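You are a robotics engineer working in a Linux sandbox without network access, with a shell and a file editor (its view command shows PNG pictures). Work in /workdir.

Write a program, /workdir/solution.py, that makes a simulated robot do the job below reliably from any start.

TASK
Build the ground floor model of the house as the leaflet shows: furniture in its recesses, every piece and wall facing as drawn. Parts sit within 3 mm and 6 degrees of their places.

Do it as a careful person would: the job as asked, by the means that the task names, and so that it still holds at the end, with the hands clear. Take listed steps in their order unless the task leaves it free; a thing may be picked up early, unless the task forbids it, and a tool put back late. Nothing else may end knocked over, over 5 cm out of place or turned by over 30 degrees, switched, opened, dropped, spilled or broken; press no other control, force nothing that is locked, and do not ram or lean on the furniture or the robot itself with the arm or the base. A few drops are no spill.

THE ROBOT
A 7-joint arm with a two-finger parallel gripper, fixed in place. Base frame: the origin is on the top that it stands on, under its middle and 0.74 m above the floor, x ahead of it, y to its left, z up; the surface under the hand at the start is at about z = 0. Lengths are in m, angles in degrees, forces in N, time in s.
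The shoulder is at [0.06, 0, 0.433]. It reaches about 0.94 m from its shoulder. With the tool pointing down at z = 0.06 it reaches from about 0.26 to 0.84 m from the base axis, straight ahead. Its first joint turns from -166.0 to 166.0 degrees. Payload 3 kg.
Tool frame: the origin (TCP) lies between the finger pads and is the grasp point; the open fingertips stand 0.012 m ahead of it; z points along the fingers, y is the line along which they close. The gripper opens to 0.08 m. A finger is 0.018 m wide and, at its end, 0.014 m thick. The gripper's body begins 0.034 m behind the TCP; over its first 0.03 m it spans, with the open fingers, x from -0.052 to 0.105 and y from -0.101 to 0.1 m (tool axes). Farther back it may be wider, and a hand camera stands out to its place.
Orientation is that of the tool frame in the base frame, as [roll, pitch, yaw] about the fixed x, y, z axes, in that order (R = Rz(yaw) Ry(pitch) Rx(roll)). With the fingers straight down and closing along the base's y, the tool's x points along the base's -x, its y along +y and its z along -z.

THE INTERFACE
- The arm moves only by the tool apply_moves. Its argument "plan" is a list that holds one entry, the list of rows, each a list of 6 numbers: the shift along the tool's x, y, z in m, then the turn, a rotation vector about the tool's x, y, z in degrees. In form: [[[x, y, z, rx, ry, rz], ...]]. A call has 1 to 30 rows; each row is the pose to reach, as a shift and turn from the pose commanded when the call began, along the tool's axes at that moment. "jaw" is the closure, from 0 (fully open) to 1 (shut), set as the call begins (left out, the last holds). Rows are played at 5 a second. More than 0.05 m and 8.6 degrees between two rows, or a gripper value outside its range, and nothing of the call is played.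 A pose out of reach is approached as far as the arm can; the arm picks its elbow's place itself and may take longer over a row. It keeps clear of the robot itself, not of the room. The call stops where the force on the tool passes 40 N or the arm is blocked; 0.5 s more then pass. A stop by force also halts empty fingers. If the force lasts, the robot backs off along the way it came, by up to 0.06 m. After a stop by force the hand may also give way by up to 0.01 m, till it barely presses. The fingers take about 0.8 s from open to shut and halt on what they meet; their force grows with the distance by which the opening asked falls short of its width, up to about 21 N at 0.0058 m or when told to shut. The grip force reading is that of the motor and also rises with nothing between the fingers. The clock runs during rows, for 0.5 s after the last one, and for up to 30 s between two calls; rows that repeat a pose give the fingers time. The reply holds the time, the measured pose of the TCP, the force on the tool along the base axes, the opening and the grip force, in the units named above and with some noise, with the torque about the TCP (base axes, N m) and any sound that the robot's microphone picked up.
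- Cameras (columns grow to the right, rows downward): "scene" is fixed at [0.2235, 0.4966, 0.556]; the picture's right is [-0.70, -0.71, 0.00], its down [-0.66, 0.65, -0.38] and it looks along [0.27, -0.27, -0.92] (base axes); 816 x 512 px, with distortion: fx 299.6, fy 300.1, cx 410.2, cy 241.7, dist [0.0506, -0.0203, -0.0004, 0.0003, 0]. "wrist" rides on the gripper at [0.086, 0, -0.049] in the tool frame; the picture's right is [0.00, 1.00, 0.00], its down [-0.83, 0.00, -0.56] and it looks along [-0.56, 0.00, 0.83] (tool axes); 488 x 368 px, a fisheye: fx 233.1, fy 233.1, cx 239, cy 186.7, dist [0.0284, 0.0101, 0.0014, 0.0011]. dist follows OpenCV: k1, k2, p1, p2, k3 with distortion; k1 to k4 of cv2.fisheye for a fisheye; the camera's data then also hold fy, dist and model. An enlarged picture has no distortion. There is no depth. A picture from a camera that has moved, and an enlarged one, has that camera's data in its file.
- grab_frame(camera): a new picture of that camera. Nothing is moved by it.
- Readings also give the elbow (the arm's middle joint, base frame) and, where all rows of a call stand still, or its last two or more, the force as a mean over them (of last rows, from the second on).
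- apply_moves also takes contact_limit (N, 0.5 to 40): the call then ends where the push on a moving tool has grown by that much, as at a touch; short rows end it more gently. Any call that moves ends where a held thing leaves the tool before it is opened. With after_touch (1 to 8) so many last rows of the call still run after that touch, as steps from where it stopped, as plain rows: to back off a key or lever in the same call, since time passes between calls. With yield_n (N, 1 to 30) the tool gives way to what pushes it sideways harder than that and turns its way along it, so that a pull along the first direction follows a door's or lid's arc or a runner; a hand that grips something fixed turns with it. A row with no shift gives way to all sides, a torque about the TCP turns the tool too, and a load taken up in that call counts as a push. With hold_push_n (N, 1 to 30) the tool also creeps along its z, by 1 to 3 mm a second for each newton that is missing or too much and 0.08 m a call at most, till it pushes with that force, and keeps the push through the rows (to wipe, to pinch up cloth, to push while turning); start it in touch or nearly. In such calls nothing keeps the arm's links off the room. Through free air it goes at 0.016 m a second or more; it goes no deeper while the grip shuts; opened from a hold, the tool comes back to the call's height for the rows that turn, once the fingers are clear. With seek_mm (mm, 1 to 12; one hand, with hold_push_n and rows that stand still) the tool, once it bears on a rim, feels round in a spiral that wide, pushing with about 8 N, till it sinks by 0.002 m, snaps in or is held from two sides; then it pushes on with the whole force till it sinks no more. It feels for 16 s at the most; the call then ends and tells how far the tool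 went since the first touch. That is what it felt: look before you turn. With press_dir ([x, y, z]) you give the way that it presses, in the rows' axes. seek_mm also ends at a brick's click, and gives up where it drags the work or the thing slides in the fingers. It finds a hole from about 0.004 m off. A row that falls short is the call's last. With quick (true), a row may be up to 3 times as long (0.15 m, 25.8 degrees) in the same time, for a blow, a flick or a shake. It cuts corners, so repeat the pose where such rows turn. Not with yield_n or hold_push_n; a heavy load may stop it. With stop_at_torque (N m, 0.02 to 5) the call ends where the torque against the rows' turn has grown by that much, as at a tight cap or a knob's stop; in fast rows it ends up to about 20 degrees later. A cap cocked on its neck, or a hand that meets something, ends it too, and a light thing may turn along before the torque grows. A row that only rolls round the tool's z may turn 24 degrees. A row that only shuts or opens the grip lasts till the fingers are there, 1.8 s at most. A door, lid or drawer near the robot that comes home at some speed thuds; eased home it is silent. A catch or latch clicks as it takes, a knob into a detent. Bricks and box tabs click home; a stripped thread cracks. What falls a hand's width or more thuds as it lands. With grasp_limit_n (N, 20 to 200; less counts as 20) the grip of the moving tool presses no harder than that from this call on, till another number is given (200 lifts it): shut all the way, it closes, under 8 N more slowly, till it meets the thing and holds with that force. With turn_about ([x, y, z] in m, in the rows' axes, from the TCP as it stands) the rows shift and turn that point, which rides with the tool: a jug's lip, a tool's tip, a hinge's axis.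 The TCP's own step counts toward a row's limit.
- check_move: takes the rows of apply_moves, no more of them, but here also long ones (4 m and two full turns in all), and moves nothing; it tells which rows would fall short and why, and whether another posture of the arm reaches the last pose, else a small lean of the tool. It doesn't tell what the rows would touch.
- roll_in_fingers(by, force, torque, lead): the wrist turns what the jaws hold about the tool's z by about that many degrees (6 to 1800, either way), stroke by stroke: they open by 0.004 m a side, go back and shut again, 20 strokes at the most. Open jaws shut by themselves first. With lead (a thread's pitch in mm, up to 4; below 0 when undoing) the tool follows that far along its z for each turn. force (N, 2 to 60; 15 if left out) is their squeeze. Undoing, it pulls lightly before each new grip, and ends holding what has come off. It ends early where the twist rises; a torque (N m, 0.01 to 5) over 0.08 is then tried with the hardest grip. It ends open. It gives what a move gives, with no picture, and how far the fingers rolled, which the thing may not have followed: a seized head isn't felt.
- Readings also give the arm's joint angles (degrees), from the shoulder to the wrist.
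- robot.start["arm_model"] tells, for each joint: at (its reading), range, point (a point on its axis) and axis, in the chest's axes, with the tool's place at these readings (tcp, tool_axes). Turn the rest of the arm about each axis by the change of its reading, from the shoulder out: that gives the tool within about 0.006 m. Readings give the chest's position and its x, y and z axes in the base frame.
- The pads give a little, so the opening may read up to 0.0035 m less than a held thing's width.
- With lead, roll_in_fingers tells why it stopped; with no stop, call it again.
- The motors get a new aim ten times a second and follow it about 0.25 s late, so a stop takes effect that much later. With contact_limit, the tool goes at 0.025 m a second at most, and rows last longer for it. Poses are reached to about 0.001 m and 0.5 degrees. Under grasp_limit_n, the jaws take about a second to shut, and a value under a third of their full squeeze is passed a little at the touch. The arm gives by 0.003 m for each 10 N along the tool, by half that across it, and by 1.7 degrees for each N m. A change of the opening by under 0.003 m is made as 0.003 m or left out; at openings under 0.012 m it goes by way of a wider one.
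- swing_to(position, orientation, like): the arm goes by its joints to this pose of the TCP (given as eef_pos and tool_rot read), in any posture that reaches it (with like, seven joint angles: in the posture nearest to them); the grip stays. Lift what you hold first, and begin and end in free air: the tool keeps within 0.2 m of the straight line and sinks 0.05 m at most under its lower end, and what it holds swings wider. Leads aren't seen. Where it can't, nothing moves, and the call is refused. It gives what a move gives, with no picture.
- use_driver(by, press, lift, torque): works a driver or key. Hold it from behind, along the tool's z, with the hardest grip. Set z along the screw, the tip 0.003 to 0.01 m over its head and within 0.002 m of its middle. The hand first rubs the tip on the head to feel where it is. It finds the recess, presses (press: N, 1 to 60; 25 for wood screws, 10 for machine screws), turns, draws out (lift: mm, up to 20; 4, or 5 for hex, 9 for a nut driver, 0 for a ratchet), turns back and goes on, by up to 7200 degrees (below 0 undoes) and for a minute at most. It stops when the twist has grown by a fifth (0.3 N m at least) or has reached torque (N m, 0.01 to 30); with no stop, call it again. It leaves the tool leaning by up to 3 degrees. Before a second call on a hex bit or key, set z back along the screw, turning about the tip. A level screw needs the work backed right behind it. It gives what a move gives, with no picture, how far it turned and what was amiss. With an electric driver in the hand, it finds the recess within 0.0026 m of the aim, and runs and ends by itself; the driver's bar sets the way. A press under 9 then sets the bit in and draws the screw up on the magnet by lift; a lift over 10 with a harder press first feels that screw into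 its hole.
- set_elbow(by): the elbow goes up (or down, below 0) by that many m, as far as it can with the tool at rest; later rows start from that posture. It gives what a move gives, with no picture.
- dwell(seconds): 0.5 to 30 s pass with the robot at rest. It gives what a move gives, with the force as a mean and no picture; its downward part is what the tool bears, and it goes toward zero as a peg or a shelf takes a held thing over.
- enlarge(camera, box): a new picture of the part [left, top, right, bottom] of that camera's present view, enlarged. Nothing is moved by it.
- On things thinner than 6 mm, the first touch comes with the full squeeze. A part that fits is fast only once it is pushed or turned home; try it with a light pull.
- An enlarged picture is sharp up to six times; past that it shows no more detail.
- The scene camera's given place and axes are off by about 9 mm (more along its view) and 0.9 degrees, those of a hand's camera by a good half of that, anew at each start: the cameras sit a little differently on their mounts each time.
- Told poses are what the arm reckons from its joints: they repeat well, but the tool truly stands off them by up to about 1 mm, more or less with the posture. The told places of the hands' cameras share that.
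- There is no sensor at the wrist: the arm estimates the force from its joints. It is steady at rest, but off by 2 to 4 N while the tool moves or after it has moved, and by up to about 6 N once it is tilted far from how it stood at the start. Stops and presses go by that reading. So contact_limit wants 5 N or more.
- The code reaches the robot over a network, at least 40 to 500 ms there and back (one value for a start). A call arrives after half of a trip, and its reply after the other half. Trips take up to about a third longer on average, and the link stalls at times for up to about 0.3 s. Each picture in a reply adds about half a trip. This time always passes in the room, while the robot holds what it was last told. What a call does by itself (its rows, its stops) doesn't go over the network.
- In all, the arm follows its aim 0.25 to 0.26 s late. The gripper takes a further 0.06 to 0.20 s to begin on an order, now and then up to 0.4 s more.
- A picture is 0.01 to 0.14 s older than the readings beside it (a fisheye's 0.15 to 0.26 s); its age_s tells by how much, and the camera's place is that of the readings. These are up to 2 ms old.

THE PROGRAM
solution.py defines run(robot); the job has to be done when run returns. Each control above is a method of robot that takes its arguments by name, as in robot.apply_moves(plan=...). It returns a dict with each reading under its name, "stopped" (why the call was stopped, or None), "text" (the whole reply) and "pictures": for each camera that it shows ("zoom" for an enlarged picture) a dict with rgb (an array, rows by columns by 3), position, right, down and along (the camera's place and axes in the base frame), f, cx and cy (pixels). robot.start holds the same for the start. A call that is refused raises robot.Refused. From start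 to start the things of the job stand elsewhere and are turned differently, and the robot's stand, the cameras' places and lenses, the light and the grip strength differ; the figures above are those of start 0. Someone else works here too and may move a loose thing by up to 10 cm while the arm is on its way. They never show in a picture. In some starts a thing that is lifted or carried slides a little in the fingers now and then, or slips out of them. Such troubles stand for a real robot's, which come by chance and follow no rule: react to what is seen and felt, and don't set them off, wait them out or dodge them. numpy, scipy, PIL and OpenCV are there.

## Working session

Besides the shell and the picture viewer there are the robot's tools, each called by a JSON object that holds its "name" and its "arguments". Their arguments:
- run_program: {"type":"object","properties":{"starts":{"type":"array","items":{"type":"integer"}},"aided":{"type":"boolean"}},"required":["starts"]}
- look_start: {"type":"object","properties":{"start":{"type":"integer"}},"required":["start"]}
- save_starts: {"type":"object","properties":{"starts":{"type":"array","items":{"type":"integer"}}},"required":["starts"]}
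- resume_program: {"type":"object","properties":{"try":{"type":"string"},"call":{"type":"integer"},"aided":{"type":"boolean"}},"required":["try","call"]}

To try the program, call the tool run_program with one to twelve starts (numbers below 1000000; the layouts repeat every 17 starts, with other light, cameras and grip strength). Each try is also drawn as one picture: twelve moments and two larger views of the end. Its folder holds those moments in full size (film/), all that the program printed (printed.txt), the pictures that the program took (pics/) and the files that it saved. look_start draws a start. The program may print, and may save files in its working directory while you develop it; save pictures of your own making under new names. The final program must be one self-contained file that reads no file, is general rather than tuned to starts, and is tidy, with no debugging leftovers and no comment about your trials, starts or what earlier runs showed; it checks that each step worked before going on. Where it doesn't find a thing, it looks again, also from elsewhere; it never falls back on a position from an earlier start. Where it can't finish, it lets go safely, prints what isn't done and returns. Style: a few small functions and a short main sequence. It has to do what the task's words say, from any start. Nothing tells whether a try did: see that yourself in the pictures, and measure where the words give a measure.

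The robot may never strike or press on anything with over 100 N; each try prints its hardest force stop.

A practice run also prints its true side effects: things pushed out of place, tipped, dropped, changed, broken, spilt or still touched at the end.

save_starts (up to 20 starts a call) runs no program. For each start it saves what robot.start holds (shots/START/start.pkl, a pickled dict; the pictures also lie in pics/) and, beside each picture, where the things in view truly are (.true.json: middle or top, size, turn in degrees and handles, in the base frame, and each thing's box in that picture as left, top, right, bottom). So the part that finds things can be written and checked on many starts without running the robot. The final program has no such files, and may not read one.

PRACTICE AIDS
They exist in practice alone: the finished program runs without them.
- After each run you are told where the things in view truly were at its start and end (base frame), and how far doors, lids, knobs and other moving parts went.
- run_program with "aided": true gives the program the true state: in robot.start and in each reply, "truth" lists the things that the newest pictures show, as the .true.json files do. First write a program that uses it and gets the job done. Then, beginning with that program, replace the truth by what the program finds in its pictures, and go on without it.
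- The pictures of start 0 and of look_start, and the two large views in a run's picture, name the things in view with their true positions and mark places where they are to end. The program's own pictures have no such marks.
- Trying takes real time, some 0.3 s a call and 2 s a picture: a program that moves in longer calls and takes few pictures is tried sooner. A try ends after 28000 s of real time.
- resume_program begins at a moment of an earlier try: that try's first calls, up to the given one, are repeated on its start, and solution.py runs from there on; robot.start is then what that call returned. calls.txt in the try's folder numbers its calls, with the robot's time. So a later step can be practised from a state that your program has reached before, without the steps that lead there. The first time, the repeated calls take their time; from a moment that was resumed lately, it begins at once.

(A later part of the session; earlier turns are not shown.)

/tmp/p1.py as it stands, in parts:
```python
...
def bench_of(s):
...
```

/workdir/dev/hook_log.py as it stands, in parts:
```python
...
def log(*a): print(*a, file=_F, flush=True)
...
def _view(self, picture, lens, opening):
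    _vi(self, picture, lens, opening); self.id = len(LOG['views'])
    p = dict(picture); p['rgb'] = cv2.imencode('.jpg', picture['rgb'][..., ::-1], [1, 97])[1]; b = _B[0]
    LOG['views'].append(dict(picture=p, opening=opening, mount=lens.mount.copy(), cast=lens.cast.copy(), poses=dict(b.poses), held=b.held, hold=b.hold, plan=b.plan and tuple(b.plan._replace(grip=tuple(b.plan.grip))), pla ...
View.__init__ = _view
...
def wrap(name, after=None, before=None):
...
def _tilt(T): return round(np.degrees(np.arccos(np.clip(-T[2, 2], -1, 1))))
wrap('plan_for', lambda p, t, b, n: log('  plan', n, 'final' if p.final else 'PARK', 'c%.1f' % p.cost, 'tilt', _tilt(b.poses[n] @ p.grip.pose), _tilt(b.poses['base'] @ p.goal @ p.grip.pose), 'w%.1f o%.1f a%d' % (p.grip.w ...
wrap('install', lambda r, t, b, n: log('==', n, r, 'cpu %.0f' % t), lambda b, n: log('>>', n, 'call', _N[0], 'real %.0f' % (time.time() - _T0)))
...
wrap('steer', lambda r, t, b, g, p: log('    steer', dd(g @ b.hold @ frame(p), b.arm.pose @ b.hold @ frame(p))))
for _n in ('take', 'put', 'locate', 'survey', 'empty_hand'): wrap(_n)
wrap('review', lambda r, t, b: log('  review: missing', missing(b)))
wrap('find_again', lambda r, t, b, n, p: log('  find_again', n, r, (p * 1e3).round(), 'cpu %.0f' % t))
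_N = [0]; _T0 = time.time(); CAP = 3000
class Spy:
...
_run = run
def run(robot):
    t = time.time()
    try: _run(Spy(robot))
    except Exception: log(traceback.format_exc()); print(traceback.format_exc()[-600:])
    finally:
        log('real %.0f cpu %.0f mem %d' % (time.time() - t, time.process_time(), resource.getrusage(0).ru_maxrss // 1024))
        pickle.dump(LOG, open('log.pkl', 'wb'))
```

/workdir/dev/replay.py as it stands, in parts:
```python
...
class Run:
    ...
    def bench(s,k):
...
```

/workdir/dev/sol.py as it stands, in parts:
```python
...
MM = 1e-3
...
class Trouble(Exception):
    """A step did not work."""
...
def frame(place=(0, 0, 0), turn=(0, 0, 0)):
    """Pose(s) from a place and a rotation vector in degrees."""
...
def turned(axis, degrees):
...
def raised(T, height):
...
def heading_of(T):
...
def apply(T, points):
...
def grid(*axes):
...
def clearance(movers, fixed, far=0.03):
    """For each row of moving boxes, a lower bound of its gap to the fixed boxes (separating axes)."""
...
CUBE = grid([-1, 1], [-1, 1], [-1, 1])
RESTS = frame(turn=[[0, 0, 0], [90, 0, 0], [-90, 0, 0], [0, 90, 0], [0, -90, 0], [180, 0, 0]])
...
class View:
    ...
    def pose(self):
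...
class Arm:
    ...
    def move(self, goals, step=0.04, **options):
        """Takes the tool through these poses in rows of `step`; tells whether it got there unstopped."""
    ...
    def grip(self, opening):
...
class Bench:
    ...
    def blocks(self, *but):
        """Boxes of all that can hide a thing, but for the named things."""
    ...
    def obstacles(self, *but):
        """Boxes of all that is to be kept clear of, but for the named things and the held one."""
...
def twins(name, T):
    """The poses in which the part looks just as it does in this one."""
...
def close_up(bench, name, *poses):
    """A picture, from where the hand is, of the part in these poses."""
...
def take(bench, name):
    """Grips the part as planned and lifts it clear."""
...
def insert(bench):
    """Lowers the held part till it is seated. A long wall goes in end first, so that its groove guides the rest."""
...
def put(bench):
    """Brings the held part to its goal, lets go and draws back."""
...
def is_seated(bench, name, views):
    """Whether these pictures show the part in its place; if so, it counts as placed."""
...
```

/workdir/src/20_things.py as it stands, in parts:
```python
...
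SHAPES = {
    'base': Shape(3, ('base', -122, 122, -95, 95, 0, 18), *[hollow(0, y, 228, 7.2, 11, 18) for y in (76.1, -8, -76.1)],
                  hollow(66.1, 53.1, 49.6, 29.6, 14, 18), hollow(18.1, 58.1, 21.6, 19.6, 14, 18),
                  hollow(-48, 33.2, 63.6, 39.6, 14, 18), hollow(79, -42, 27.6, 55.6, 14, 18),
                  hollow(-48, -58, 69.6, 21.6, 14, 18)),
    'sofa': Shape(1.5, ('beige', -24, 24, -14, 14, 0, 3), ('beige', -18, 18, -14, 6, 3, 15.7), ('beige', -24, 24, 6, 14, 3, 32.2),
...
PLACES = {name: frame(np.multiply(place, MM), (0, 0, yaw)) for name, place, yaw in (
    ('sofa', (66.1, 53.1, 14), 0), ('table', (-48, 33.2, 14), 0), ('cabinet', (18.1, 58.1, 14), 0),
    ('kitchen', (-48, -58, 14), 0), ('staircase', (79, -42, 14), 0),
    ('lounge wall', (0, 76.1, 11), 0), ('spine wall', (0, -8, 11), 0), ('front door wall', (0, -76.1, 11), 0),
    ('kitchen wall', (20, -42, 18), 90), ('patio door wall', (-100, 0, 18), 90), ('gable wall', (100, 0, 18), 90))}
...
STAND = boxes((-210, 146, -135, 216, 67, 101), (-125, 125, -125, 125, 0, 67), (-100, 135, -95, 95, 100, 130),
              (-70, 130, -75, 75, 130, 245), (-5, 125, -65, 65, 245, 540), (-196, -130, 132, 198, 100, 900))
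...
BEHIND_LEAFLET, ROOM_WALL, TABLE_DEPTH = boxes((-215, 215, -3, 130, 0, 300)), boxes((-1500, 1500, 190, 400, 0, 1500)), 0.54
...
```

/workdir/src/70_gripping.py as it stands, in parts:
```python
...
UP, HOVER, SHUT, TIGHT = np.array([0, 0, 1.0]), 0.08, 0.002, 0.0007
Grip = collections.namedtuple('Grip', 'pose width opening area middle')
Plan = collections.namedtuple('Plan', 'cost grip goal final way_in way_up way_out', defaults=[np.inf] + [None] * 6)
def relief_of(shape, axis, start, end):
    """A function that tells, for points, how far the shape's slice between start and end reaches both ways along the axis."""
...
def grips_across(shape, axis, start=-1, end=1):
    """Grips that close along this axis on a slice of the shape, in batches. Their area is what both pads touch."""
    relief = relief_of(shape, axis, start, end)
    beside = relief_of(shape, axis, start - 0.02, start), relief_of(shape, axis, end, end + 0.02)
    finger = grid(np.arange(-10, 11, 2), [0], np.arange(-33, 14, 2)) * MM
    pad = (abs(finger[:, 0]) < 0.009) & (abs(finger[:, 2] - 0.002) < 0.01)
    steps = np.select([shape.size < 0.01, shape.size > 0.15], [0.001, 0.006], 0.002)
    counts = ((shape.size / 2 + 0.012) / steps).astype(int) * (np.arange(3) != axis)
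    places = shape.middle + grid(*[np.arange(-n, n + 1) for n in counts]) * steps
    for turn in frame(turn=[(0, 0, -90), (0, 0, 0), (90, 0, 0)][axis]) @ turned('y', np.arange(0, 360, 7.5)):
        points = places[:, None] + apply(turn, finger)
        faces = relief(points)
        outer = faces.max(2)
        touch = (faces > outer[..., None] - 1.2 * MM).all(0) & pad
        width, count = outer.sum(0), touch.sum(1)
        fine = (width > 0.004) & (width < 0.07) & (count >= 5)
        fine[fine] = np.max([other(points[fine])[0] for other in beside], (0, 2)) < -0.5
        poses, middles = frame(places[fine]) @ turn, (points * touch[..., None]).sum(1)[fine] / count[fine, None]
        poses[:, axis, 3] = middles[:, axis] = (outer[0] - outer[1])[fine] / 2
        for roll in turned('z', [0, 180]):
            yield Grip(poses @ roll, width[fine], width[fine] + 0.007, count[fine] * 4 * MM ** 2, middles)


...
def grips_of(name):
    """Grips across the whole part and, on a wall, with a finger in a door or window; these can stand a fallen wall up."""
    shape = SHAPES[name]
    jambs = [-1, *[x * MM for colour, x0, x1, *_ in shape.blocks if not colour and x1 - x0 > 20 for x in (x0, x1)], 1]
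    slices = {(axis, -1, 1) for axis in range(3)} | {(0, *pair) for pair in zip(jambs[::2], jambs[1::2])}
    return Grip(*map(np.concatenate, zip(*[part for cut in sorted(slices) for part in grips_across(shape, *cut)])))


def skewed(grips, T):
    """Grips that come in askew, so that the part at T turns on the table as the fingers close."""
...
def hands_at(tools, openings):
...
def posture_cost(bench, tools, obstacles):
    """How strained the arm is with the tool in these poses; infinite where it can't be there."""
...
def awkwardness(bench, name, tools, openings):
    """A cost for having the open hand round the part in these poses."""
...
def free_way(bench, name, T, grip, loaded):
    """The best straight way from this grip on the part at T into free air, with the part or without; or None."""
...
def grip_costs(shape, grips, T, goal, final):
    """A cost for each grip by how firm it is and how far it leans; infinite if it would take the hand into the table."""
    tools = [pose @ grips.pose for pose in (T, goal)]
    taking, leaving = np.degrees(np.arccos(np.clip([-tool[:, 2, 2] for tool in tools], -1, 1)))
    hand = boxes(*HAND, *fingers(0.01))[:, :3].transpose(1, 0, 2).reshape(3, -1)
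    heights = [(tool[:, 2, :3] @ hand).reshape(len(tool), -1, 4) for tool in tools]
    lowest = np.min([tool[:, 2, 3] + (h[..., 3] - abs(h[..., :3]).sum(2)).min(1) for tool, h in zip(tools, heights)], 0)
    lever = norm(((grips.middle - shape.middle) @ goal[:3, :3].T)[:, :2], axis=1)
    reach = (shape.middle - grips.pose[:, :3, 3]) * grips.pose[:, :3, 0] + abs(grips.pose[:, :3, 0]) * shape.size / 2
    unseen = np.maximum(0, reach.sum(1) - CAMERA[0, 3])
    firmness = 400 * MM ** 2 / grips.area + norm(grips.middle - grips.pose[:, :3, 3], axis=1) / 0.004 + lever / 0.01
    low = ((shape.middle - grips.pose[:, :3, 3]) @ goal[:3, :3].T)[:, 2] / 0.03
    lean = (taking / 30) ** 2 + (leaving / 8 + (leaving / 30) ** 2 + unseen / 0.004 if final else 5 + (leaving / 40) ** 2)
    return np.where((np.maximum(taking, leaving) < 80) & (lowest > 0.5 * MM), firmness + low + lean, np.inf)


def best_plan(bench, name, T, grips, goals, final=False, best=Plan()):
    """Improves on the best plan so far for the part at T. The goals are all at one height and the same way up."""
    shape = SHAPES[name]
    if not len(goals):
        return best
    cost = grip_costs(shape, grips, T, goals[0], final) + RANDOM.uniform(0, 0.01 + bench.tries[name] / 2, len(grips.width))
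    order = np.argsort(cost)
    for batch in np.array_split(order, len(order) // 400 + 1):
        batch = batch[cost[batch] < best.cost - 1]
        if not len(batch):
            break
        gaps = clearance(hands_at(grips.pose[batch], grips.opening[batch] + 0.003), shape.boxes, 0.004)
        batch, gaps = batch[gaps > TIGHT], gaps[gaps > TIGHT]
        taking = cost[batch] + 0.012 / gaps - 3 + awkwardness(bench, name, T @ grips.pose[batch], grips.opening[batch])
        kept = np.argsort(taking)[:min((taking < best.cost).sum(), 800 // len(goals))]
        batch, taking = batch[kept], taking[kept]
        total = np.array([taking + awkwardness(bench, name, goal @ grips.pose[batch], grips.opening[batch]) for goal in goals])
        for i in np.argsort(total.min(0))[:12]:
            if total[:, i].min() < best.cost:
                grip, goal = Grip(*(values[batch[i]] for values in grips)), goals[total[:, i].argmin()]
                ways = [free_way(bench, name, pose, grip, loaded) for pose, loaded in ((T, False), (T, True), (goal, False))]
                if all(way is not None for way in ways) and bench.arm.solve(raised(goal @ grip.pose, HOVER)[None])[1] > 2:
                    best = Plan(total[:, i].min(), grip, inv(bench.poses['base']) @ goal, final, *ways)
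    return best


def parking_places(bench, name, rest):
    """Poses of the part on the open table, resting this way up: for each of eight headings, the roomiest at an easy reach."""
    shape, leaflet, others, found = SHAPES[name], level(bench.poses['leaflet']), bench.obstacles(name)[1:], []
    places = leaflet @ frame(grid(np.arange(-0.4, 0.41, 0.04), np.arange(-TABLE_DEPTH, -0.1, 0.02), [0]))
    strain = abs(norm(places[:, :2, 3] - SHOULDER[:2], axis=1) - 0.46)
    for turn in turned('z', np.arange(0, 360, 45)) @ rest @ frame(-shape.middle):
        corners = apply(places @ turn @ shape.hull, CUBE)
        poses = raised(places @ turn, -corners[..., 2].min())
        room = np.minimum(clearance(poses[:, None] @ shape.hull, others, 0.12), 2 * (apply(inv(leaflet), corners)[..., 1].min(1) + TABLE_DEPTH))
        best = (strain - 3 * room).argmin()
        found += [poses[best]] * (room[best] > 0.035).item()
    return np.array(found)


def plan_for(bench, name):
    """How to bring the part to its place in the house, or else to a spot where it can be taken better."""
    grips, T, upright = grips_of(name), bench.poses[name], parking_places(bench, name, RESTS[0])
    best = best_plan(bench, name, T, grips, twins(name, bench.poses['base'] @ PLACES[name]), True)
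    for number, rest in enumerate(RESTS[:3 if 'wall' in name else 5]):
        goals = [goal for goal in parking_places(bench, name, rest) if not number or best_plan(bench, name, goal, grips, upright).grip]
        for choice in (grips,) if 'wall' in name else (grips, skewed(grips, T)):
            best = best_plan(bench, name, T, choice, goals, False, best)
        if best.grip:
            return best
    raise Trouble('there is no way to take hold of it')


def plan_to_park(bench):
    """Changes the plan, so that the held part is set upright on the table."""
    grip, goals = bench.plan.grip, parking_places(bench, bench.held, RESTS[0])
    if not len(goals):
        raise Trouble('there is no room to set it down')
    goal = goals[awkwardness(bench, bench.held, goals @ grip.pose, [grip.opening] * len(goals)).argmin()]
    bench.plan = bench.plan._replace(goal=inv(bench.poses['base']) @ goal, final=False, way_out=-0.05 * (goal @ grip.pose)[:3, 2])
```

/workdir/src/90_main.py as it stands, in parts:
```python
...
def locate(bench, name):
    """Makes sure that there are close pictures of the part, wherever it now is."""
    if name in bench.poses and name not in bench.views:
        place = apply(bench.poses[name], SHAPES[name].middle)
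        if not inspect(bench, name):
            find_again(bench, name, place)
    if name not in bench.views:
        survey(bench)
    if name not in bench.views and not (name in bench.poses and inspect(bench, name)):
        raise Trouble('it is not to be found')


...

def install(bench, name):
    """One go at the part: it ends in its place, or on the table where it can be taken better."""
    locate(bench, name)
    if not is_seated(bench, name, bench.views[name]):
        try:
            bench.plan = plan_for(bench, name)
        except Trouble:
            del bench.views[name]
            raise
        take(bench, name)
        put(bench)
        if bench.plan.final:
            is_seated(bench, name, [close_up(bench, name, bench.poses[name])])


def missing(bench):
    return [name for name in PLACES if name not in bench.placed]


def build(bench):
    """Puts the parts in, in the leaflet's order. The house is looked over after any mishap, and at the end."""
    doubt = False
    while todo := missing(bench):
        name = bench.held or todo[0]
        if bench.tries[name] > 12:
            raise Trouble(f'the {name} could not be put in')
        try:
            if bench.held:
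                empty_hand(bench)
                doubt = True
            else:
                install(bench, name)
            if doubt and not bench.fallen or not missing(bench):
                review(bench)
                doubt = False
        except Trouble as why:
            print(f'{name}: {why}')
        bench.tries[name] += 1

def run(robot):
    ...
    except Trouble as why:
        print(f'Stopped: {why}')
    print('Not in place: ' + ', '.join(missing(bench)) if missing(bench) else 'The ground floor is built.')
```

```bash
cat /tmp/o1 /tmp/o2; ps aux | grep p1.py | head
```

```text
0 | sof 18/0 w48 a276 0,22 c4 | tab 23/23 w56 a88 0,29 c10 | cab 0/0 w13 a312 0,49 c2 | kit* 30/30 w20 a240 -2,22 c12 skew | kit 0/0 w68 a359 0,24 c2 | sta 0/0 w26 a339 0,22 c3 | lou 0/0 w6 a359 -30,56 c5 | spi 0/0 w6 a359 -30,56 c5 | fro 0/0 w6 a263 -24,56 c6 | kit 1/0 w6 a216 0,50 c1 | pat 1/0 w6 a280 12,48 c3 | gab 1/0 w6 a359 12,48 c3 113
1 | sof* 30/31 w8 a19 -14,38 c38 skew up72 | sof 0/0 w48 a276 0,22 c3 | tab 7/7 w30 a80 -6,37 c10 | cab 7/8 w13 a320 0,35 c6 up54 | kit 0/0 w20 a359 0,24 c2 | sta 23/22 w26 a303 0,30 c11 up19 | lou 0/0 w6 a296 42,56 c5 | spi 0/0 w6 a280 30,56 c4 | fro 0/0 w6 a280 30,56 c5 | kit 0/0 w6 a216 0,50 c4 up24 | pat 0/0 w6 a280 12,48 c3 | gab 0/0 w6 a359 12,48 c3 114
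2 | sof 16/0 w48 a276 0,22 c4 | tab 7/7 w56 a84 0,31 c9 | cab 0/0 w13 a312 0,49 c1 | kit* 30/30 w20 a348 6,24 c11 up11 | kit 0/0 w68 a359 0,24 c2 | sta 1/0 w26 a320 0,24 c2 | lou 1/0 w6 a359 -30,56 c4 | spi 1/0 w6 a280 30,56 c5 | fro 1/0 w6 a280 30,56 c5 | kit 1/0 w6 a216 0,50 c2 | pat 1/0 w6 a359 -30,48 c5 | gab 1/0 w6 a359 12,48 c6 122
3 | sof 22/23 w8 a176 -4,34 c12 up26 | tab 8/7 w56 a84 0,27 c7 | cab 0/0 w13 a312 0,41 c4 up44 | kit 0/0 w20 a359 0,24 c2 | sta 7/7 w26 a359 0,26 c8 up64 | lou* 15/15 w6 a359 0,54 c8 | lou 0/0 w6 a359 -30,56 c4 | spi* 7/8 w6 a352 0,56 c7 | spi 0/0 w6 a359 -30,56 c4 | fro* 1/0 w6 a359 0,56 c6 | fro 0/0 w6 a263 -24,56 c5 | kit 0/0 w6 a216 0,50 c3 up14 | pat 0/0 w6 a280 12,48 c3 | gab 0/0 w6 a359 12,48 c3 135
4 | sof 0/0 w8 a216 0,32 c4 | tab 23/23 w56 a88 0,29 c10 | cab 1/0 w13 a312 0,49 c1 | kit 1/0 w20 a359 -8,24 c4 | sta 14/15 w26 a283 0,26 c8 | lou 1/0 w6 a359 -30,56 c5 | spi 1/0 w6 a280 30,56 c5 | fro 1/0 w6 a280 30,56 c5 | kit 1/0 w6 a216 0,50 c2 | pat 1/0 w6 a280 12,48 c3 | gab 8/7 w6 a323 12,50 c6 119
5 | sof* 25/38 w8 a168 0,34 c17 up26 | sof 0/0 w48 a276 0,22 c3 | tab 1/0 w56 a72 0,27 c6 | cab 0/0 w16 a252 0,51 c4 up26 | kit 0/0 w68 a359 0,24 c2 | sta* 38/37 w26 a144 1,28 c13 skew | sta 0/0 w26 a339 0,22 c3 | lou 1/0 w6 a296 42,56 c6 | spi 1/0 w6 a280 30,56 c5 | fro 1/0 w6 a280 30,56 c5 | kit 0/0 w6 a216 0,50 c3 up11 | pat 0/0 w6 a280 12,48 c3 | gab 0/0 w6 a359 12,48 c3 116
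6 | sof 1/0 w8 a216 2,32 c6 | tab 0/0 w30 a72 0,27 c6 | cab 0/0 w13 a312 0,49 c1 | kit 1/0 w68 a359 0,24 c4 up30 | sta 16/15 w26 a263 0,42 c8 | lou 0/0 w6 a359 -30,56 c4 | spi 0/0 w6 a359 -30,56 c5 | fro 0/0 w6 a184 -24,64 c7 | kit 0/0 w6 a216 0,50 c2 | pat 7/8 w6 a280 12,48 c4 | gab 0/0 w6 a323 -48,50 c6 106
7 | sof 18/0 w48 a263 0,24 c4 | tab* 45/45 w56 a104 0,29 c14 | tab 0/0 w30 a72 0,27 c6 | cab 0/0 w13 a312 0,49 c2 | kit 24/22 w68 a252 0,28 c8 up11 | sta* 16/75 w18 a59 6,50 c22 | sta 0/0 w26 a339 0,22 c3 | lou 0/0 w6 a296 42,56 c6 | spi 0/0 w6 a280 30,56 c5 | fro 0/0 w6 a184 30,64 c8 | kit 1/0 w6 a216 0,50 c2 | pat 1/0 w6 a280 12,48 c2 | gab 1/0 w6 a359 12,48 c3 104
8 | sof 1/0 w48 a276 0,22 c3 | tab* 53/52 w30 a30 -16,27 c27 skew | tab 0/0 w30 a72 0,27 c6 | cab 0/0 w16 a252 0,51 c2 | kit 8/8 w68 a168 0,24 c8 up32 | sta 0/0 w26 a339 0,22 c3 | lou 0/0 w6 a296 42,56 c6 | spi 0/0 w6 a160 30,66 c8 | fro* 7/8 w6 a168 0,66 c15 | fro* 0/0 w6 a359 0,56 c6 | fro* 0/0 w6 a359 0,56 c6 | fro* 0/0 w6 a359 0,56 c6 | kit 1/0 w6 a216 0,50 c2 | pat 1/0 w6 a280 12,48 c3 | gab 1/0 w6 a359 12,48 c3 126
9 | sof 1/0 w8 a216 0,32 c4 | tab 1/0 w30 a72 0,37 c9 | cab 0/0 w13 a312 0,49 c1 | kit 8/8 w20 a359 -18,24 c8 up44 | sta 8/7 w26 a348 0,28 c5 | lou 0/0 w6 a359 -30,56 c4 | spi 0/0 w6 a280 30,56 c5 | fro 0/0 w6 a179 48,60 c7 | kit 1/0 w6 a216 0,50 c2 | pat 1/0 w6 a359 -30,48 c5 | gab 7/8 w6 a359 12,48 c5 109
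10 | sof 3/0 w48 a248 0,24 c3 | tab 1/0 w30 a72 8,27 c7 | cab 0/0 w13 a312 0,49 c2 | kit 2/0 w20 a359 0,24 c3 | sta 13/0 w26 a339 0,22 c3 | lou 0/0 w6 a359 -30,56 c4 | spi 0/0 w6 a359 -30,56 c5 | fro 0/0 w6 a184 30,64 c8 | kit 1/0 w6 a216 0,50 c2 | pat 7/7 w6 a280 12,48 c4 | gab 15/15 w6 a320 12,50 c7 99
11 | sof 13/0 w48 a276 0,22 c3 | tab 16/15 w56 a64 0,35 c16 up22 | cab 0/0 w13 a312 0,49 c2 | kit 0/0 w20 a359 0,24 c2 | sta* 33/44 w26 a199 1,24 c14 skew | sta 0/0 w26 a339 0,22 c2 | lou 0/0 w6 a359 -30,56 c4 | spi 0/0 w6 a280 30,56 c4 | fro 0/0 w6 a280 30,56 c5 | kit 1/0 w6 a216 0,50 c2 | pat 1/0 w6 a359 -30,48 c5 | gab 15/15 w6 a320 12,50 c7 128
12 | sof 0/0 w48 a276 0,22 c3 | tab 6/7 w30 a84 0,27 c7 | cab* 25/68 w13 a179 -10,49 c14 | cab 0/0 w13 a312 0,49 c1 | kit 0/0 w20 a216 0,32 c5 up22 | sta 8/8 w26 a352 0,36 c5 | lou 0/0 w6 a359 -30,56 c4 | spi 0/0 w6 a280 30,56 c5 | fro 0/0 w6 a280 30,56 c5 | kit 1/0 w6 a216 0,50 c1 | pat 1/0 w6 a359 -30,48 c5 | gab 7/7 w6 a359 12,48 c6 126
13 | sof 8/8 w8 a176 -6,34 c7 | tab 20/22 w56 a48 0,37 c22 up16 | cab 0/0 w13 a312 0,49 c1 | kit 15/15 w68 a276 0,28 c7 | sta* 16/75 w18 a59 6,50 c22 | sta 0/0 w26 a339 0,22 c2 | lou 0/0 w6 a359 -30,56 c4 | spi 0/0 w6 a280 30,56 c5 | fro 0/0 w6 a280 30,56 c5 | kit 1/0 w6 a216 0,50 c2 | pat 1/0 w6 a359 -30,48 c5 | gab 8/8 w6 a359 12,48 c6 130
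14 | sof 2/0 w48 a276 0,22 c3 | tab 16/15 w56 a80 0,35 c11 up16 | cab 0/0 w13 a312 0,49 c1 | kit 24/23 w68 a332 0,24 c9 | sta* 30/30 w26 a234 0,34 c12 skew | sta 0/0 w26 a339 0,22 c2 | lou 0/0 w6 a359 -30,56 c4 | spi 0/0 w6 a359 -30,56 c4 | fro 0/0 w6 a280 30,56 c5 | kit 1/0 w6 a216 0,50 c2 | pat 1/0 w6 a359 -30,48 c5 | gab 15/15 w6 a320 12,50 c7 113
15 | sof 15/15 w8 a176 -6,34 c10 | tab 0/0 w56 a72 0,27 c6 | cab* 21/45 w16 a252 0,25 c11 | cab 0/0 w13 a312 0,49 c2 | kit 0/0 w20 a359 -2,24 c2 | sta 23/7 w26 a303 0,26 c8 | lou 0/0 w6 a239 48,56 c8 | spi 0/0 w6 a280 30,56 c4 | fro 0/0 w6 a280 30,56 c4 | kit 0/0 w6 a216 0,50 c3 up11 | pat 0/0 w6 a280 12,48 c3 | gab 0/0 w6 a359 12,48 c3 109
16 | sof 1/0 w8 a216 4,32 c5 | tab 24/23 w56 a88 0,27 c10 | cab* 17/75 w13 a179 10,49 c15 | cab 0/0 w13 a312 0,49 c1 | kit 1/0 w20 a359 0,24 c2 | sta 1/0 w26 a339 0,22 c2 | lou 1/0 w6 a359 -30,56 c4 | spi 1/0 w6 a359 -30,56 c4 | fro* 1/0 w6 a359 0,56 c7 | fro 0/0 w6 a263 -24,56 c4 | kit 1/0 w6 a227 -6,50 c3 | pat 1/0 w6 a359 -30,48 c5 | gab 1/0 w6 a323 -54,50 c8 99
agent     5197  0.0  0.0   4320  2668 ?        S    03:21   0:00 grep p1.py
```

```bash
cd /workdir && python3 - <<'E'
def sub(path, old, new, count=1):
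    s=open(path).read(); assert old in s, (path, old); open(path,'w').write(s.replace(old,new,count))
s=open('src/70_gripping.py').read()
a=s.index('def plan_for'); b=s.index('def plan_to_park')
s=s[:a]+'''def plan_for(bench, name):
    """How to bring the part to its place in the house, or else to a spot from where it gets on better; or None."""
    grips, T, upright = grips_of(name), bench.poses[name], parking_places(bench, name, RESTS[0])
    places = twins(name, bench.poses['base'] @ PLACES[name])
    best = best_plan(bench, name, T, grips, places, True)
    for number, rest in enumerate(RESTS[:3 if 'wall' in name else 5]):
        onward = (upright, False) if number else (places, True, Plan(best.cost - 7))
        goals = [goal for goal in parking_places(bench, name, rest) if best_plan(bench, name, goal, grips, *onward).grip]
        for choice in (grips,) if 'wall' in name else (grips, skewed(grips, T)):
            best = best_plan(bench, name, T, choice, goals, False, best)
        if best.grip:
            return best
    raise Trouble('there is no way to take hold of it')


'''+s[b:]
s=s.replace("    if not len(goals):\n        return best","    if not len(goals) or best.cost < 3:\n        return best")
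s=s.replace('''    jambs = [-1, *[x * MM for colour, x0, x1, *_ in shape.blocks if not colour and x1 - x0 > 20 for x in (x0, x1)], 1]
    slices = {(axis, -1, 1) for axis in range(3)} | {(0, *pair) for pair in zip(jambs[::2], jambs[1::2])}
''','''    openings = [np.multiply(span, MM) for colour, *span in shape.blocks if not colour and span[1] - span[0] > 20]
    jambs = [-1, *[x for span in openings for x in span[:2]], 1]
    slices = {(axis, -1, 1) for axis in range(3)} | {(0, *pair) for pair in zip(jambs[::2], jambs[1::2])}
    slices |= {cut for span in openings for cut in ((2, -1, span[4]), (2, span[5], 1))}
''')
s=s.replace("relief_of(shape, axis, start - 0.02, start), relief_of(shape, axis, end, end + 0.02)","relief_of(shape, axis, start - 0.016, start), relief_of(shape, axis, end, end + 0.016)")
open('src/70_gripping.py','w').write(s)
E
./build; cat > /tmp/d6.py <<'E'
import sys; sys.path.insert(0,'/workdir/dev'); sys.path.insert(0,'/tmp')
from replay import *
from p1 import tilt
n='gable wall'; sh=SHAPES[n]; t=time.time(); G=grips_of(n); print(len(G.width),time.time()-t,np.unique(G.width.round(3),return_counts=True))
for run,k in (('017_start10',55),('017_start0',50)):
    R=Run(run); B=R.bench(k); T=B.poses[n]; up=parking_places(B,n,RESTS[0])
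    for rest in RESTS[1:3]:
        goals=parking_places(B,n,rest); ok=[bool(best_plan(B,n,g,G,up).grip) for g in goals]; print(run,len(up),len(goals),ok)
        c=grip_costs(sh,G,T,goals[0],False); i=np.flatnonzero(np.isfinite(c))
        if not len(i): continue
        g=clearance(hands_at(G.pose[i],G.opening[i]+.003),sh.boxes,.004); i=i[g>TIGHT]
        a=awkwardness(B,n,T@G.pose[i],G.opening[i]); i=i[np.isfinite(a)]; print('  takable',len(i))
        for j in i[:6]:
            gr=Grip(*(v[j] for v in G)); print('    ',gr.width,(gr.pose[:3,3]*1e3).round(),[free_way(B,n,T,gr,l) for l in (False,True)],awkwardness(B,n,goals@gr.pose,[gr.opening]*len(goals)).round())
E
python3 /tmp/d6.py
```

```text
182564 12.89755654335022 (array([0.006, 0.009, 0.03 , 0.043, 0.056]), array([113408,    492,    492,    196,  67976]))
017_start10 8 8 [True, True, True, False, True, True, False, True]
  takable 0
017_start10 8 8 [True, True, False, True, True, True, True, True]
017_start0 4 2 [True, False]
  takable 1
     0.056 [-24.  13.  28.] [array([0.02 , 0.002, 0.046]), array([0.  , 0.  , 0.05])] [inf  4.]
017_start0 4 2 [False, True]
```

```bash
cd /workdir && python3 - <<'E'
s=open('src/70_gripping.py').read()
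a=s.index('def plan_for'); b=s.index('def plan_to_park')
s=s[:a]+'''def plan_for(bench, name):
    """How to bring the part to its place in the house, or else to a spot from where it gets on better."""
    grips, T, upright = grips_of(name), bench.poses[name], parking_places(bench, name, RESTS[0])
    places, sides = twins(name, bench.poses['base'] @ PLACES[name]), RESTS[1:3 if 'wall' in name else 5]
    best = best_plan(bench, name, T, grips, places, True)
    stages = [(RESTS[0], (places, True, Plan(best.cost - 7))), *[(side, (upright,)) for side in sides]]
    for rest, onward in stages + [(side, None) for side in sides if name in bench.fallen]:
        goals = [goal for goal in parking_places(bench, name, rest) if not onward or best_plan(bench, name, goal, grips, *onward).grip]
        for choice in (grips,) if 'wall' in name else (grips, skewed(grips, T)):
            best = best_plan(bench, name, T, choice, goals, False, best)
        if best.grip:
            break
    return best


'''+s[b:]
s=s.replace("for each of eight headings, the roomiest","for each of twelve headings, the roomiest").replace("turned('z', np.arange(0, 360, 45)) @ rest","turned('z', np.arange(0, 360, 30)) @ rest")
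open('src/70_gripping.py','w').write(s)
E
./build; cat > /tmp/cov.py <<'E'
import sys; sys.path.insert(0,'/workdir/dev'); sys.path.insert(0,'/tmp')
from p1 import *
import functools
sol.grips_of=functools.cache(sol.grips_of.__wrapped__)
def rest_pose(B,n,xy,yaw,side):
    sh=SHAPES[n]; g=np.zeros((2000,2000),'f4')
    for c in sorted(apply(B.blocks(n,'leaflet')[len(STAND):],CUBE),key=lambda c:c[:,2].max()): cv2.fillConvexPoly(g,cv2.convexHull(np.int32(c[:,:2]*1000+1000)),c[:,2].max())
    feet=np.r_[sh.edges,sh.faces[::5]]
    def z(P):
        p=apply(P,feet); x,y=(p[...,:2]*1000+1000).astype(int).T; return (g[y,x].T-p[...,2]).max(1)
    c=np.array([0.,side*90])
    for rp,rr in ((np.arange(-30,31,5),np.arange(-85,86,5)),(np.arange(-4,5),np.arange(-4,5))):
        A=c+grid(rp,rr); P=frame((*xy,0),(0,0,yaw))@turned('y',A[:,0])@turned('x',A[:,1])@frame(-sh.middle); h=z(P); i=h.argmin(); c=A[i]
    return raised(P[i],h[i]),c
def case(seed):
    r=np.random.default_rng(seed); s=seed%17; B=bench_of(s); k=5+(seed//17+seed)%6; n=list(PLACES)[k]
    for m in list(PLACES)[:k]: B.poses[m]=B.poses['base']@PLACES[m]; B.placed.add(m)
    T=B.poses[n]; f=0 if r.random()<.6 else r.random()
    while True:
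        xy=T[:2,3]*(1-f)+f*B.poses['base'][:2,3]+r.normal(size=2)*.025; yaw=heading_of(T)+r.normal()*(20 if f==0 else 90)
        P,c=rest_pose(B,n,xy,yaw,r.choice([-1,1]))
        if clearance((P@SHAPES[n].hull)[None],np.r_[STAND,B.poses['leaflet']@BEHIND_LEAFLET],.01)[0]>0: break
    B.poses[n]=P; B.fallen.add(n); return B,n,c,f
if __name__=='__main__':
  for seed in range(int(sys.argv[1]),int(sys.argv[2])):
    B,n,c,f=case(seed); t=time.time(); out=[seed,n[:7],'f%.1f'%f,'z%.0f'%(apply(B.poses[n],SHAPES[n].middle)[2]*1e3),c]
    for k in range(4):
        p=plan_for(B,n)
        if not p.grip: out+=['NONE']; break
        goal=B.poses['base']@p.goal; out+=['|','F' if p.final else 'U' if goal[2,2]>.9 else 'L','w%.0f a%.0f c%.0f'%(p.grip.width*1e3,p.grip.area*1e6,p.cost)]
        B.poses[n]=goal; B.fallen.clear()
        if p.final: break
    print(*out,'%.0fs'%(time.time()-t),flush=True)
E
export OMP_NUM_THREADS=1 OPENBLAS_NUM_THREADS=1; (timeout 560 python3 /tmp/cov.py 0 50 > /tmp/o1 2>&1 & timeout 560 python3 /tmp/cov.py 50 100 > /tmp/o2 2>&1; wait); cat /tmp/o1 /tmp/o2
```

```text
0 lounge  f0.3 z67 [-22.  38.] | U w6 a316 c15 | F w6 a360 c5 25s
1 spine w f0.0 z52 [ -13. -113.] | U w55 a68 c33 | F w6 a280 c5 22s
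2 front d f0.0 z20 [  1. -89.] | F w60 a40 c31 25s
3 kitchen f0.0 z11 [  0. -90.] | L w35 a52 c26 | U w35 a28 c34 | F w6 a216 c2 51s
4 patio d f0.5 z22 [  0. -90.] | L w56 a56 c17 | U w32 a32 c43 | F w6 a360 c5 27s
5 gable w f0.8 z77 [  0. -90.] | U w43 a28 c45 | F w6 a360 c3 20s
6 lounge  f0.0 z47 [ 4. -8.] | F w6 a72 c15 8s
7 spine w f0.9 z46 [ -1. -37.] | U w6 a204 c13 | F w6 a280 c5 9s
8 front d f0.0 z17 [ 0. 99.] | L w53 a32 c42 | U w53 a48 c36 | F w6 a360 c9 30s
9 kitchen f0.3 z13 [ 1. 86.] | L w35 a72 c20 | U w35 a28 c35 | F w6 a216 c2 32s
10 patio d f0.2 z22 [  0. -90.] | L w56 a72 c23 | U w32 a28 c40 | F w6 a280 c5 24s
11 gable w f0.0 z15 [   0. -116.] NONE 12s
12 lounge  f0.0 z17 [ 1. 86.] | U w27 a28 c50 | F w6 a296 c6 8s
13 spine w f0.9 z66 [-11.  87.] | U w55 a116 c24 | F w6 a280 c5 7s
14 front d f0.4 z16 [  5. -92.] | F w37 a40 c39 5s
15 kitchen f0.8 z76 [-21.  78.] | U w6 a332 c22 | F w6 a216 c2 17s
16 patio d f0.0 z53 [-16. -54.] | L w56 a72 c23 | U w32 a28 c40 | F w6 a360 c5 22s
17 lounge  f0.2 z73 [  18. -152.] | L w63 a64 c33 | U w27 a32 c47 | F w6 a360 c5 12s
18 spine w f0.0 z60 [-16.  55.] | F w6 a172 c15 7s
19 front d f0.0 z21 [  0. -90.] | U w53 a68 c31 | F w6 a264 c6 8s
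20 kitchen f0.0 z18 [ -8. -90.] | L w35 a72 c20 | U w35 a28 c35 | F w6 a216 c2 40s
21 patio d f0.6 z77 [ 0. 90.] | U w32 a132 c22 | F w6 a280 c3 7s
22 gable w f0.0 z21 [  0. -90.] | U w43 a28 c38 | F w6 a360 c3 7s
23 lounge  f0.6 z42 [-20.  89.] | U w27 a40 c39 | F w6 a360 c10 11s
24 spine w f0.0 z40 [   0. -167.] | L w55 a28 c40 | U w55 a48 c36 | F w6 a252 c9 19s
25 front d f0.0 z19 [  3. -87.] | U w37 a36 c38 | F w6 a268 c9 15s
26 kitchen f0.0 z51 [-31. 130.] | L w56 a72 c23 | U w35 a28 c35 | F w6 a216 c2 34s
27 patio d f0.3 z45 [-16. -87.] | U w32 a44 c33 | F w6 a280 c5 8s
28 gable w f0.9 z77 [13. 73.] | U w6 a160 c26 | F w6 a360 c5 10s
29 lounge  f0.0 z18 [ 0. 90.] | L w27 a28 c43 | U w27 a28 c47 | F w6 a296 c6 24s
30 spine w f0.0 z39 [  0. -19.] | F w6 a360 c5 2s
31 front d f0.1 z20 [-3. 91.] | U w60 a44 c32 | F w6 a280 c5 9s
50 patio d f0.8 z77 [  0. -90.] | U w32 a120 c24 | F w6 a360 c5 20s
51 lounge  f0.3 z44 [ 1. 42.] | U w6 a144 c20 | F w6 a360 c5 24s
52 spine w f0.6 z38 [ -8. -90.] | U w55 a32 c47 | F w6 a280 c5 20s
53 front d f0.0 z21 [  0. -90.] | U w53 a48 c35 | F w6 a264 c6 26s
54 kitchen f0.0 z18 [-5. 95.] | L w35 a52 c23 | U w35 a28 c36 | F w6 a216 c2 46s
55 patio d f0.9 z77 [  0. -90.] | U w32 a64 c30 | F w6 a360 c5 6s
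56 gable w f0.0 z15 [  5. -99.] | L w56 a52 c29 | U w43 a32 c46 | F w6 a360 c6 29s
57 lounge  f0.5 z55 [ 15. 100.] | L w63 a72 c17 | U w27 a32 c47 | F w6 a360 c8 14s
58 spine w f0.0 z75 [ 0. 90.] | L w63 a72 c17 | U w55 a48 c35 | F w6 a280 c5 15s
59 front d f0.0 z19 [  0. -90.] | U w60 a28 c32 | F w6 a268 c9 12s
60 kitchen f0.0 z45 [ -3. 175.] | L w35 a52 c31 | U w35 a28 c37 | F w6 a216 c2 32s
61 patio d f0.0 z22 [  0. -89.] | L w56 a56 c20 | U w32 a28 c40 | F w6 a280 c5 24s
62 gable w f0.7 z77 [ 0. 90.] | U w43 a28 c49 | F w6 a360 c5 7s
63 lounge  f0.0 z71 [  0. -85.] | U w27 a36 c38 | F w6 a360 c5 7s
64 spine w f0.5 z44 [ 0. 37.] | F w6 a196 c9 1s
65 front d f0.0 z20 [  0. -90.] | U w53 a68 c31 | F w6 a264 c5 6s
66 kitchen f0.7 z46 [-34.  37.] | U w6 a48 c26 | F w6 a216 c2 22s
67 patio d f0.0 z22 [ 0. 90.] NONE 13s
68 lounge  f0.0 z17 [ 0. 62.] | U w27 a40 c39 | F w6 a360 c8 6s
69 spine w f0.0 z71 [ 16. 127.] | L w63 a52 c22 | U w55 a48 c36 | F w6 a280 c5 19s
70 front d f0.0 z21 [ 0. 90.] | L w63 a72 c19 | U w53 a48 c35 | F w6 a280 c5 17s
71 kitchen f0.0 z19 [ 0. 81.] | U w35 a52 c29 | F w6 a216 c2 13s
72 patio d f0.0 z21 [ 1. 89.] | U w32 a96 c26 | F w6 a280 c3 6s
73 gable w f0.0 z19 [ 1. 77.] | U w43 a28 c46 | F w6 a360 c3 6s
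74 lounge  f0.5 z12 [-4. 92.] | L w63 a72 c22 | U w27 a32 c47 | F w6 a360 c8 15s
75 spine w f0.0 z20 [ 0. 90.] | L w55 a72 c26 | U w55 a48 c35 | F w6 a280 c5 17s
76 front d f1.0 z51 [  -3. -139.] | L w53 a72 c32 | U w53 a32 c43 | F w6 a268 c9 35s
77 kitchen f0.6 z19 [  2. -98.] | L w56 a72 c19 | U w35 a28 c35 | F w6 a216 c2 42s
78 patio d f0.0 z36 [  2. -53.] | L w11 a72 c21 | U w32 a32 c43 | F w6 a280 c5 25s
79 gable w f0.1 z22 [ 0. 90.] NONE 18s
80 lounge  f0.0 z62 [-29. -82.] | F w6 a128 c20 9s
```

```bash
cd /workdir && python3 - <<'E'
def sub(path, old, new, count=1):
    s=open(path).read(); assert old in s, (path, old); open(path,'w').write(s.replace(old,new,count))
sub('src/70_gripping.py',"    return np.where((np.maximum(taking, leaving) < 80) & (lowest > 0.5 * MM), firmness + low + lean, np.inf)",
"    firmness += 3 * final * np.maximum(firmness - 10, 0)\n    return np.where((np.maximum(taking, leaving) < 80) & (lowest > 0.5 * MM), firmness + low + lean, np.inf)")
E
./build; cat > /tmp/d7.py <<'E'
import sys; sys.path.insert(0,'/workdir/dev'); sys.path.insert(0,'/tmp')
from cov import *
for seed in map(int,sys.argv[1:]):
    B,n,c,f=case(seed); T=B.poses[n]; sh=SHAPES[n]; G=sol.grips_of(n); print(seed,n,(apply(T,sh.middle)*1e3).round(),round(heading_of(T)),c)
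    for rest in RESTS[1:3]:
        goals=parking_places(B,n,rest)
        c=grip_costs(sh,G,T,goals[0],False); i=np.flatnonzero(np.isfinite(c))
        if not len(i): continue
        g=clearance(hands_at(G.pose[i],G.opening[i]+.003),sh.boxes,.004); i=i[g>TIGHT]
        g=clearance(hands_at(T@G.pose[i],G.opening[i]),B.obstacles(n),.006); print('  goals',len(goals),'own',len(i),'clear',(g>TIGHT).sum(),'best gap %.1f'%(g.max()*1e3),'reach',np.isfinite(posture_cost(B,T@G.pose[i],B.obstacles(n))).sum())
        a=awkwardness(B,n,T@G.pose[i],G.opening[i]); i=i[np.isfinite(a)]; print('  takable',len(i))
        for j in i[:4]:
            gr=Grip(*(v[j] for v in G)); print('    ',gr.width,(gr.pose[:3,3]*1e3).round(),[free_way(B,n,T,gr,l) for l in (False,True)],awkwardness(B,n,goals@gr.pose,[gr.opening]*len(goals)).round())
E
python3 /tmp/d7.py 11 67 79
```

```text
11 gable wall [790. 436.  15.] -12 [   0. -116.]
  goals 6 own 959 clear 11 best gap 6.0 reach 0
  takable 0
67 patio door wall [780. 363.  22.] -4 [ 0. 90.]
  goals 6 own 1890 clear 631 best gap 6.0 reach 355
  takable 0
79 gable wall [746. 380.  22.] 115 [ 0. 90.]
  goals 6 own 1089 clear 796 best gap 6.0 reach 2
  takable 0
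```

```bash
cd /workdir && python3 - <<'E'
s=open('src/90_main.py').read()
a=s.index('def install'); b=s.index('def missing')
s=s[:a]+'''def make_room(bench, name):
    """Stands the nearest loose part somewhere else."""
    hull = (bench.poses[name] @ SHAPES[name].hull)[None]
    gap, other = min([(clearance(hull, bench.poses[other] @ SHAPES[other].hull, 0.1)[0], other)
                      for other in missing(bench) if other != name and other in bench.poses], default=(1, None))
    if gap < 0.07:
        locate(bench, other)
        bench.plan = best_plan(bench, other, bench.poses[other], grips_of(other), parking_places(bench, other, RESTS[0]))
    if not bench.plan.grip:
        raise Trouble('there is no way to take hold of it')
    take(bench, other)
    put(bench)


def install(bench, name):
    """One go at the part: it ends in its place, or where it can be taken better."""
    locate(bench, name)
    if is_seated(bench, name, bench.views[name]):
        return
    bench.plan = plan_for(bench, name)
    if not bench.plan.grip:
        del bench.views[name]
        return make_room(bench, name)
    take(bench, name)
    put(bench)
    if bench.plan.final:
        is_seated(bench, name, [close_up(bench, name, bench.poses[name])])


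'''+s[b:]
s=s.replace('''        raise Trouble('it is not to be found')''','''        bench.tries[name] += 4
        raise Trouble('it is not to be found')''')
s=s.replace("        except Trouble as why:\n            print(f'{name}: {why}')","        except (Trouble, bench.arm.robot.Refused) as why:\n            print(f'{name}: {why}')")
s=s.replace('''def run(robot):''','''def let_go(arm):
    """Lowers what the hand holds till it bears on something, opens the hand and draws back."""
    arm.move(raised(arm.pose, -arm.pose[2, 3]), step=0.005, contact_limit=6)
    arm.grip(arm.opening + 0.01)
    arm.move(arm.pose @ frame((0, 0, -0.08)), step=0.01)


def run(robot):''')
s=s.replace('''        print(f'Stopped: {why}')
''','''        print(f'Stopped: {why}')
        if bench.held:
            let_go(bench.arm)
''')
open('src/90_main.py','w').write(s)
s=open('dev/hook_log.py').read()
s=s.replace("wrap('plan_for', lambda p, t, b, n: log(","wrap('plan_for', lambda p, t, b, n: log('  plan', n, 'NONE') if not p.grip else log(")
s=s.replace("plan=b.plan and tuple(","plan=b.plan and b.plan.grip and tuple(")
s=s.replace("'empty_hand'): wrap","'empty_hand', 'make_room'): wrap")
s=s.replace("CAP = 3000","CAP = 2400")
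open('dev/hook_log.py','w').write(s)
E
./build log; free -m
```

```text
               total        used        free      shared  buff/cache   available
Mem:            3984         337        3538          13         334        3646
Swap:              0           0           0
```

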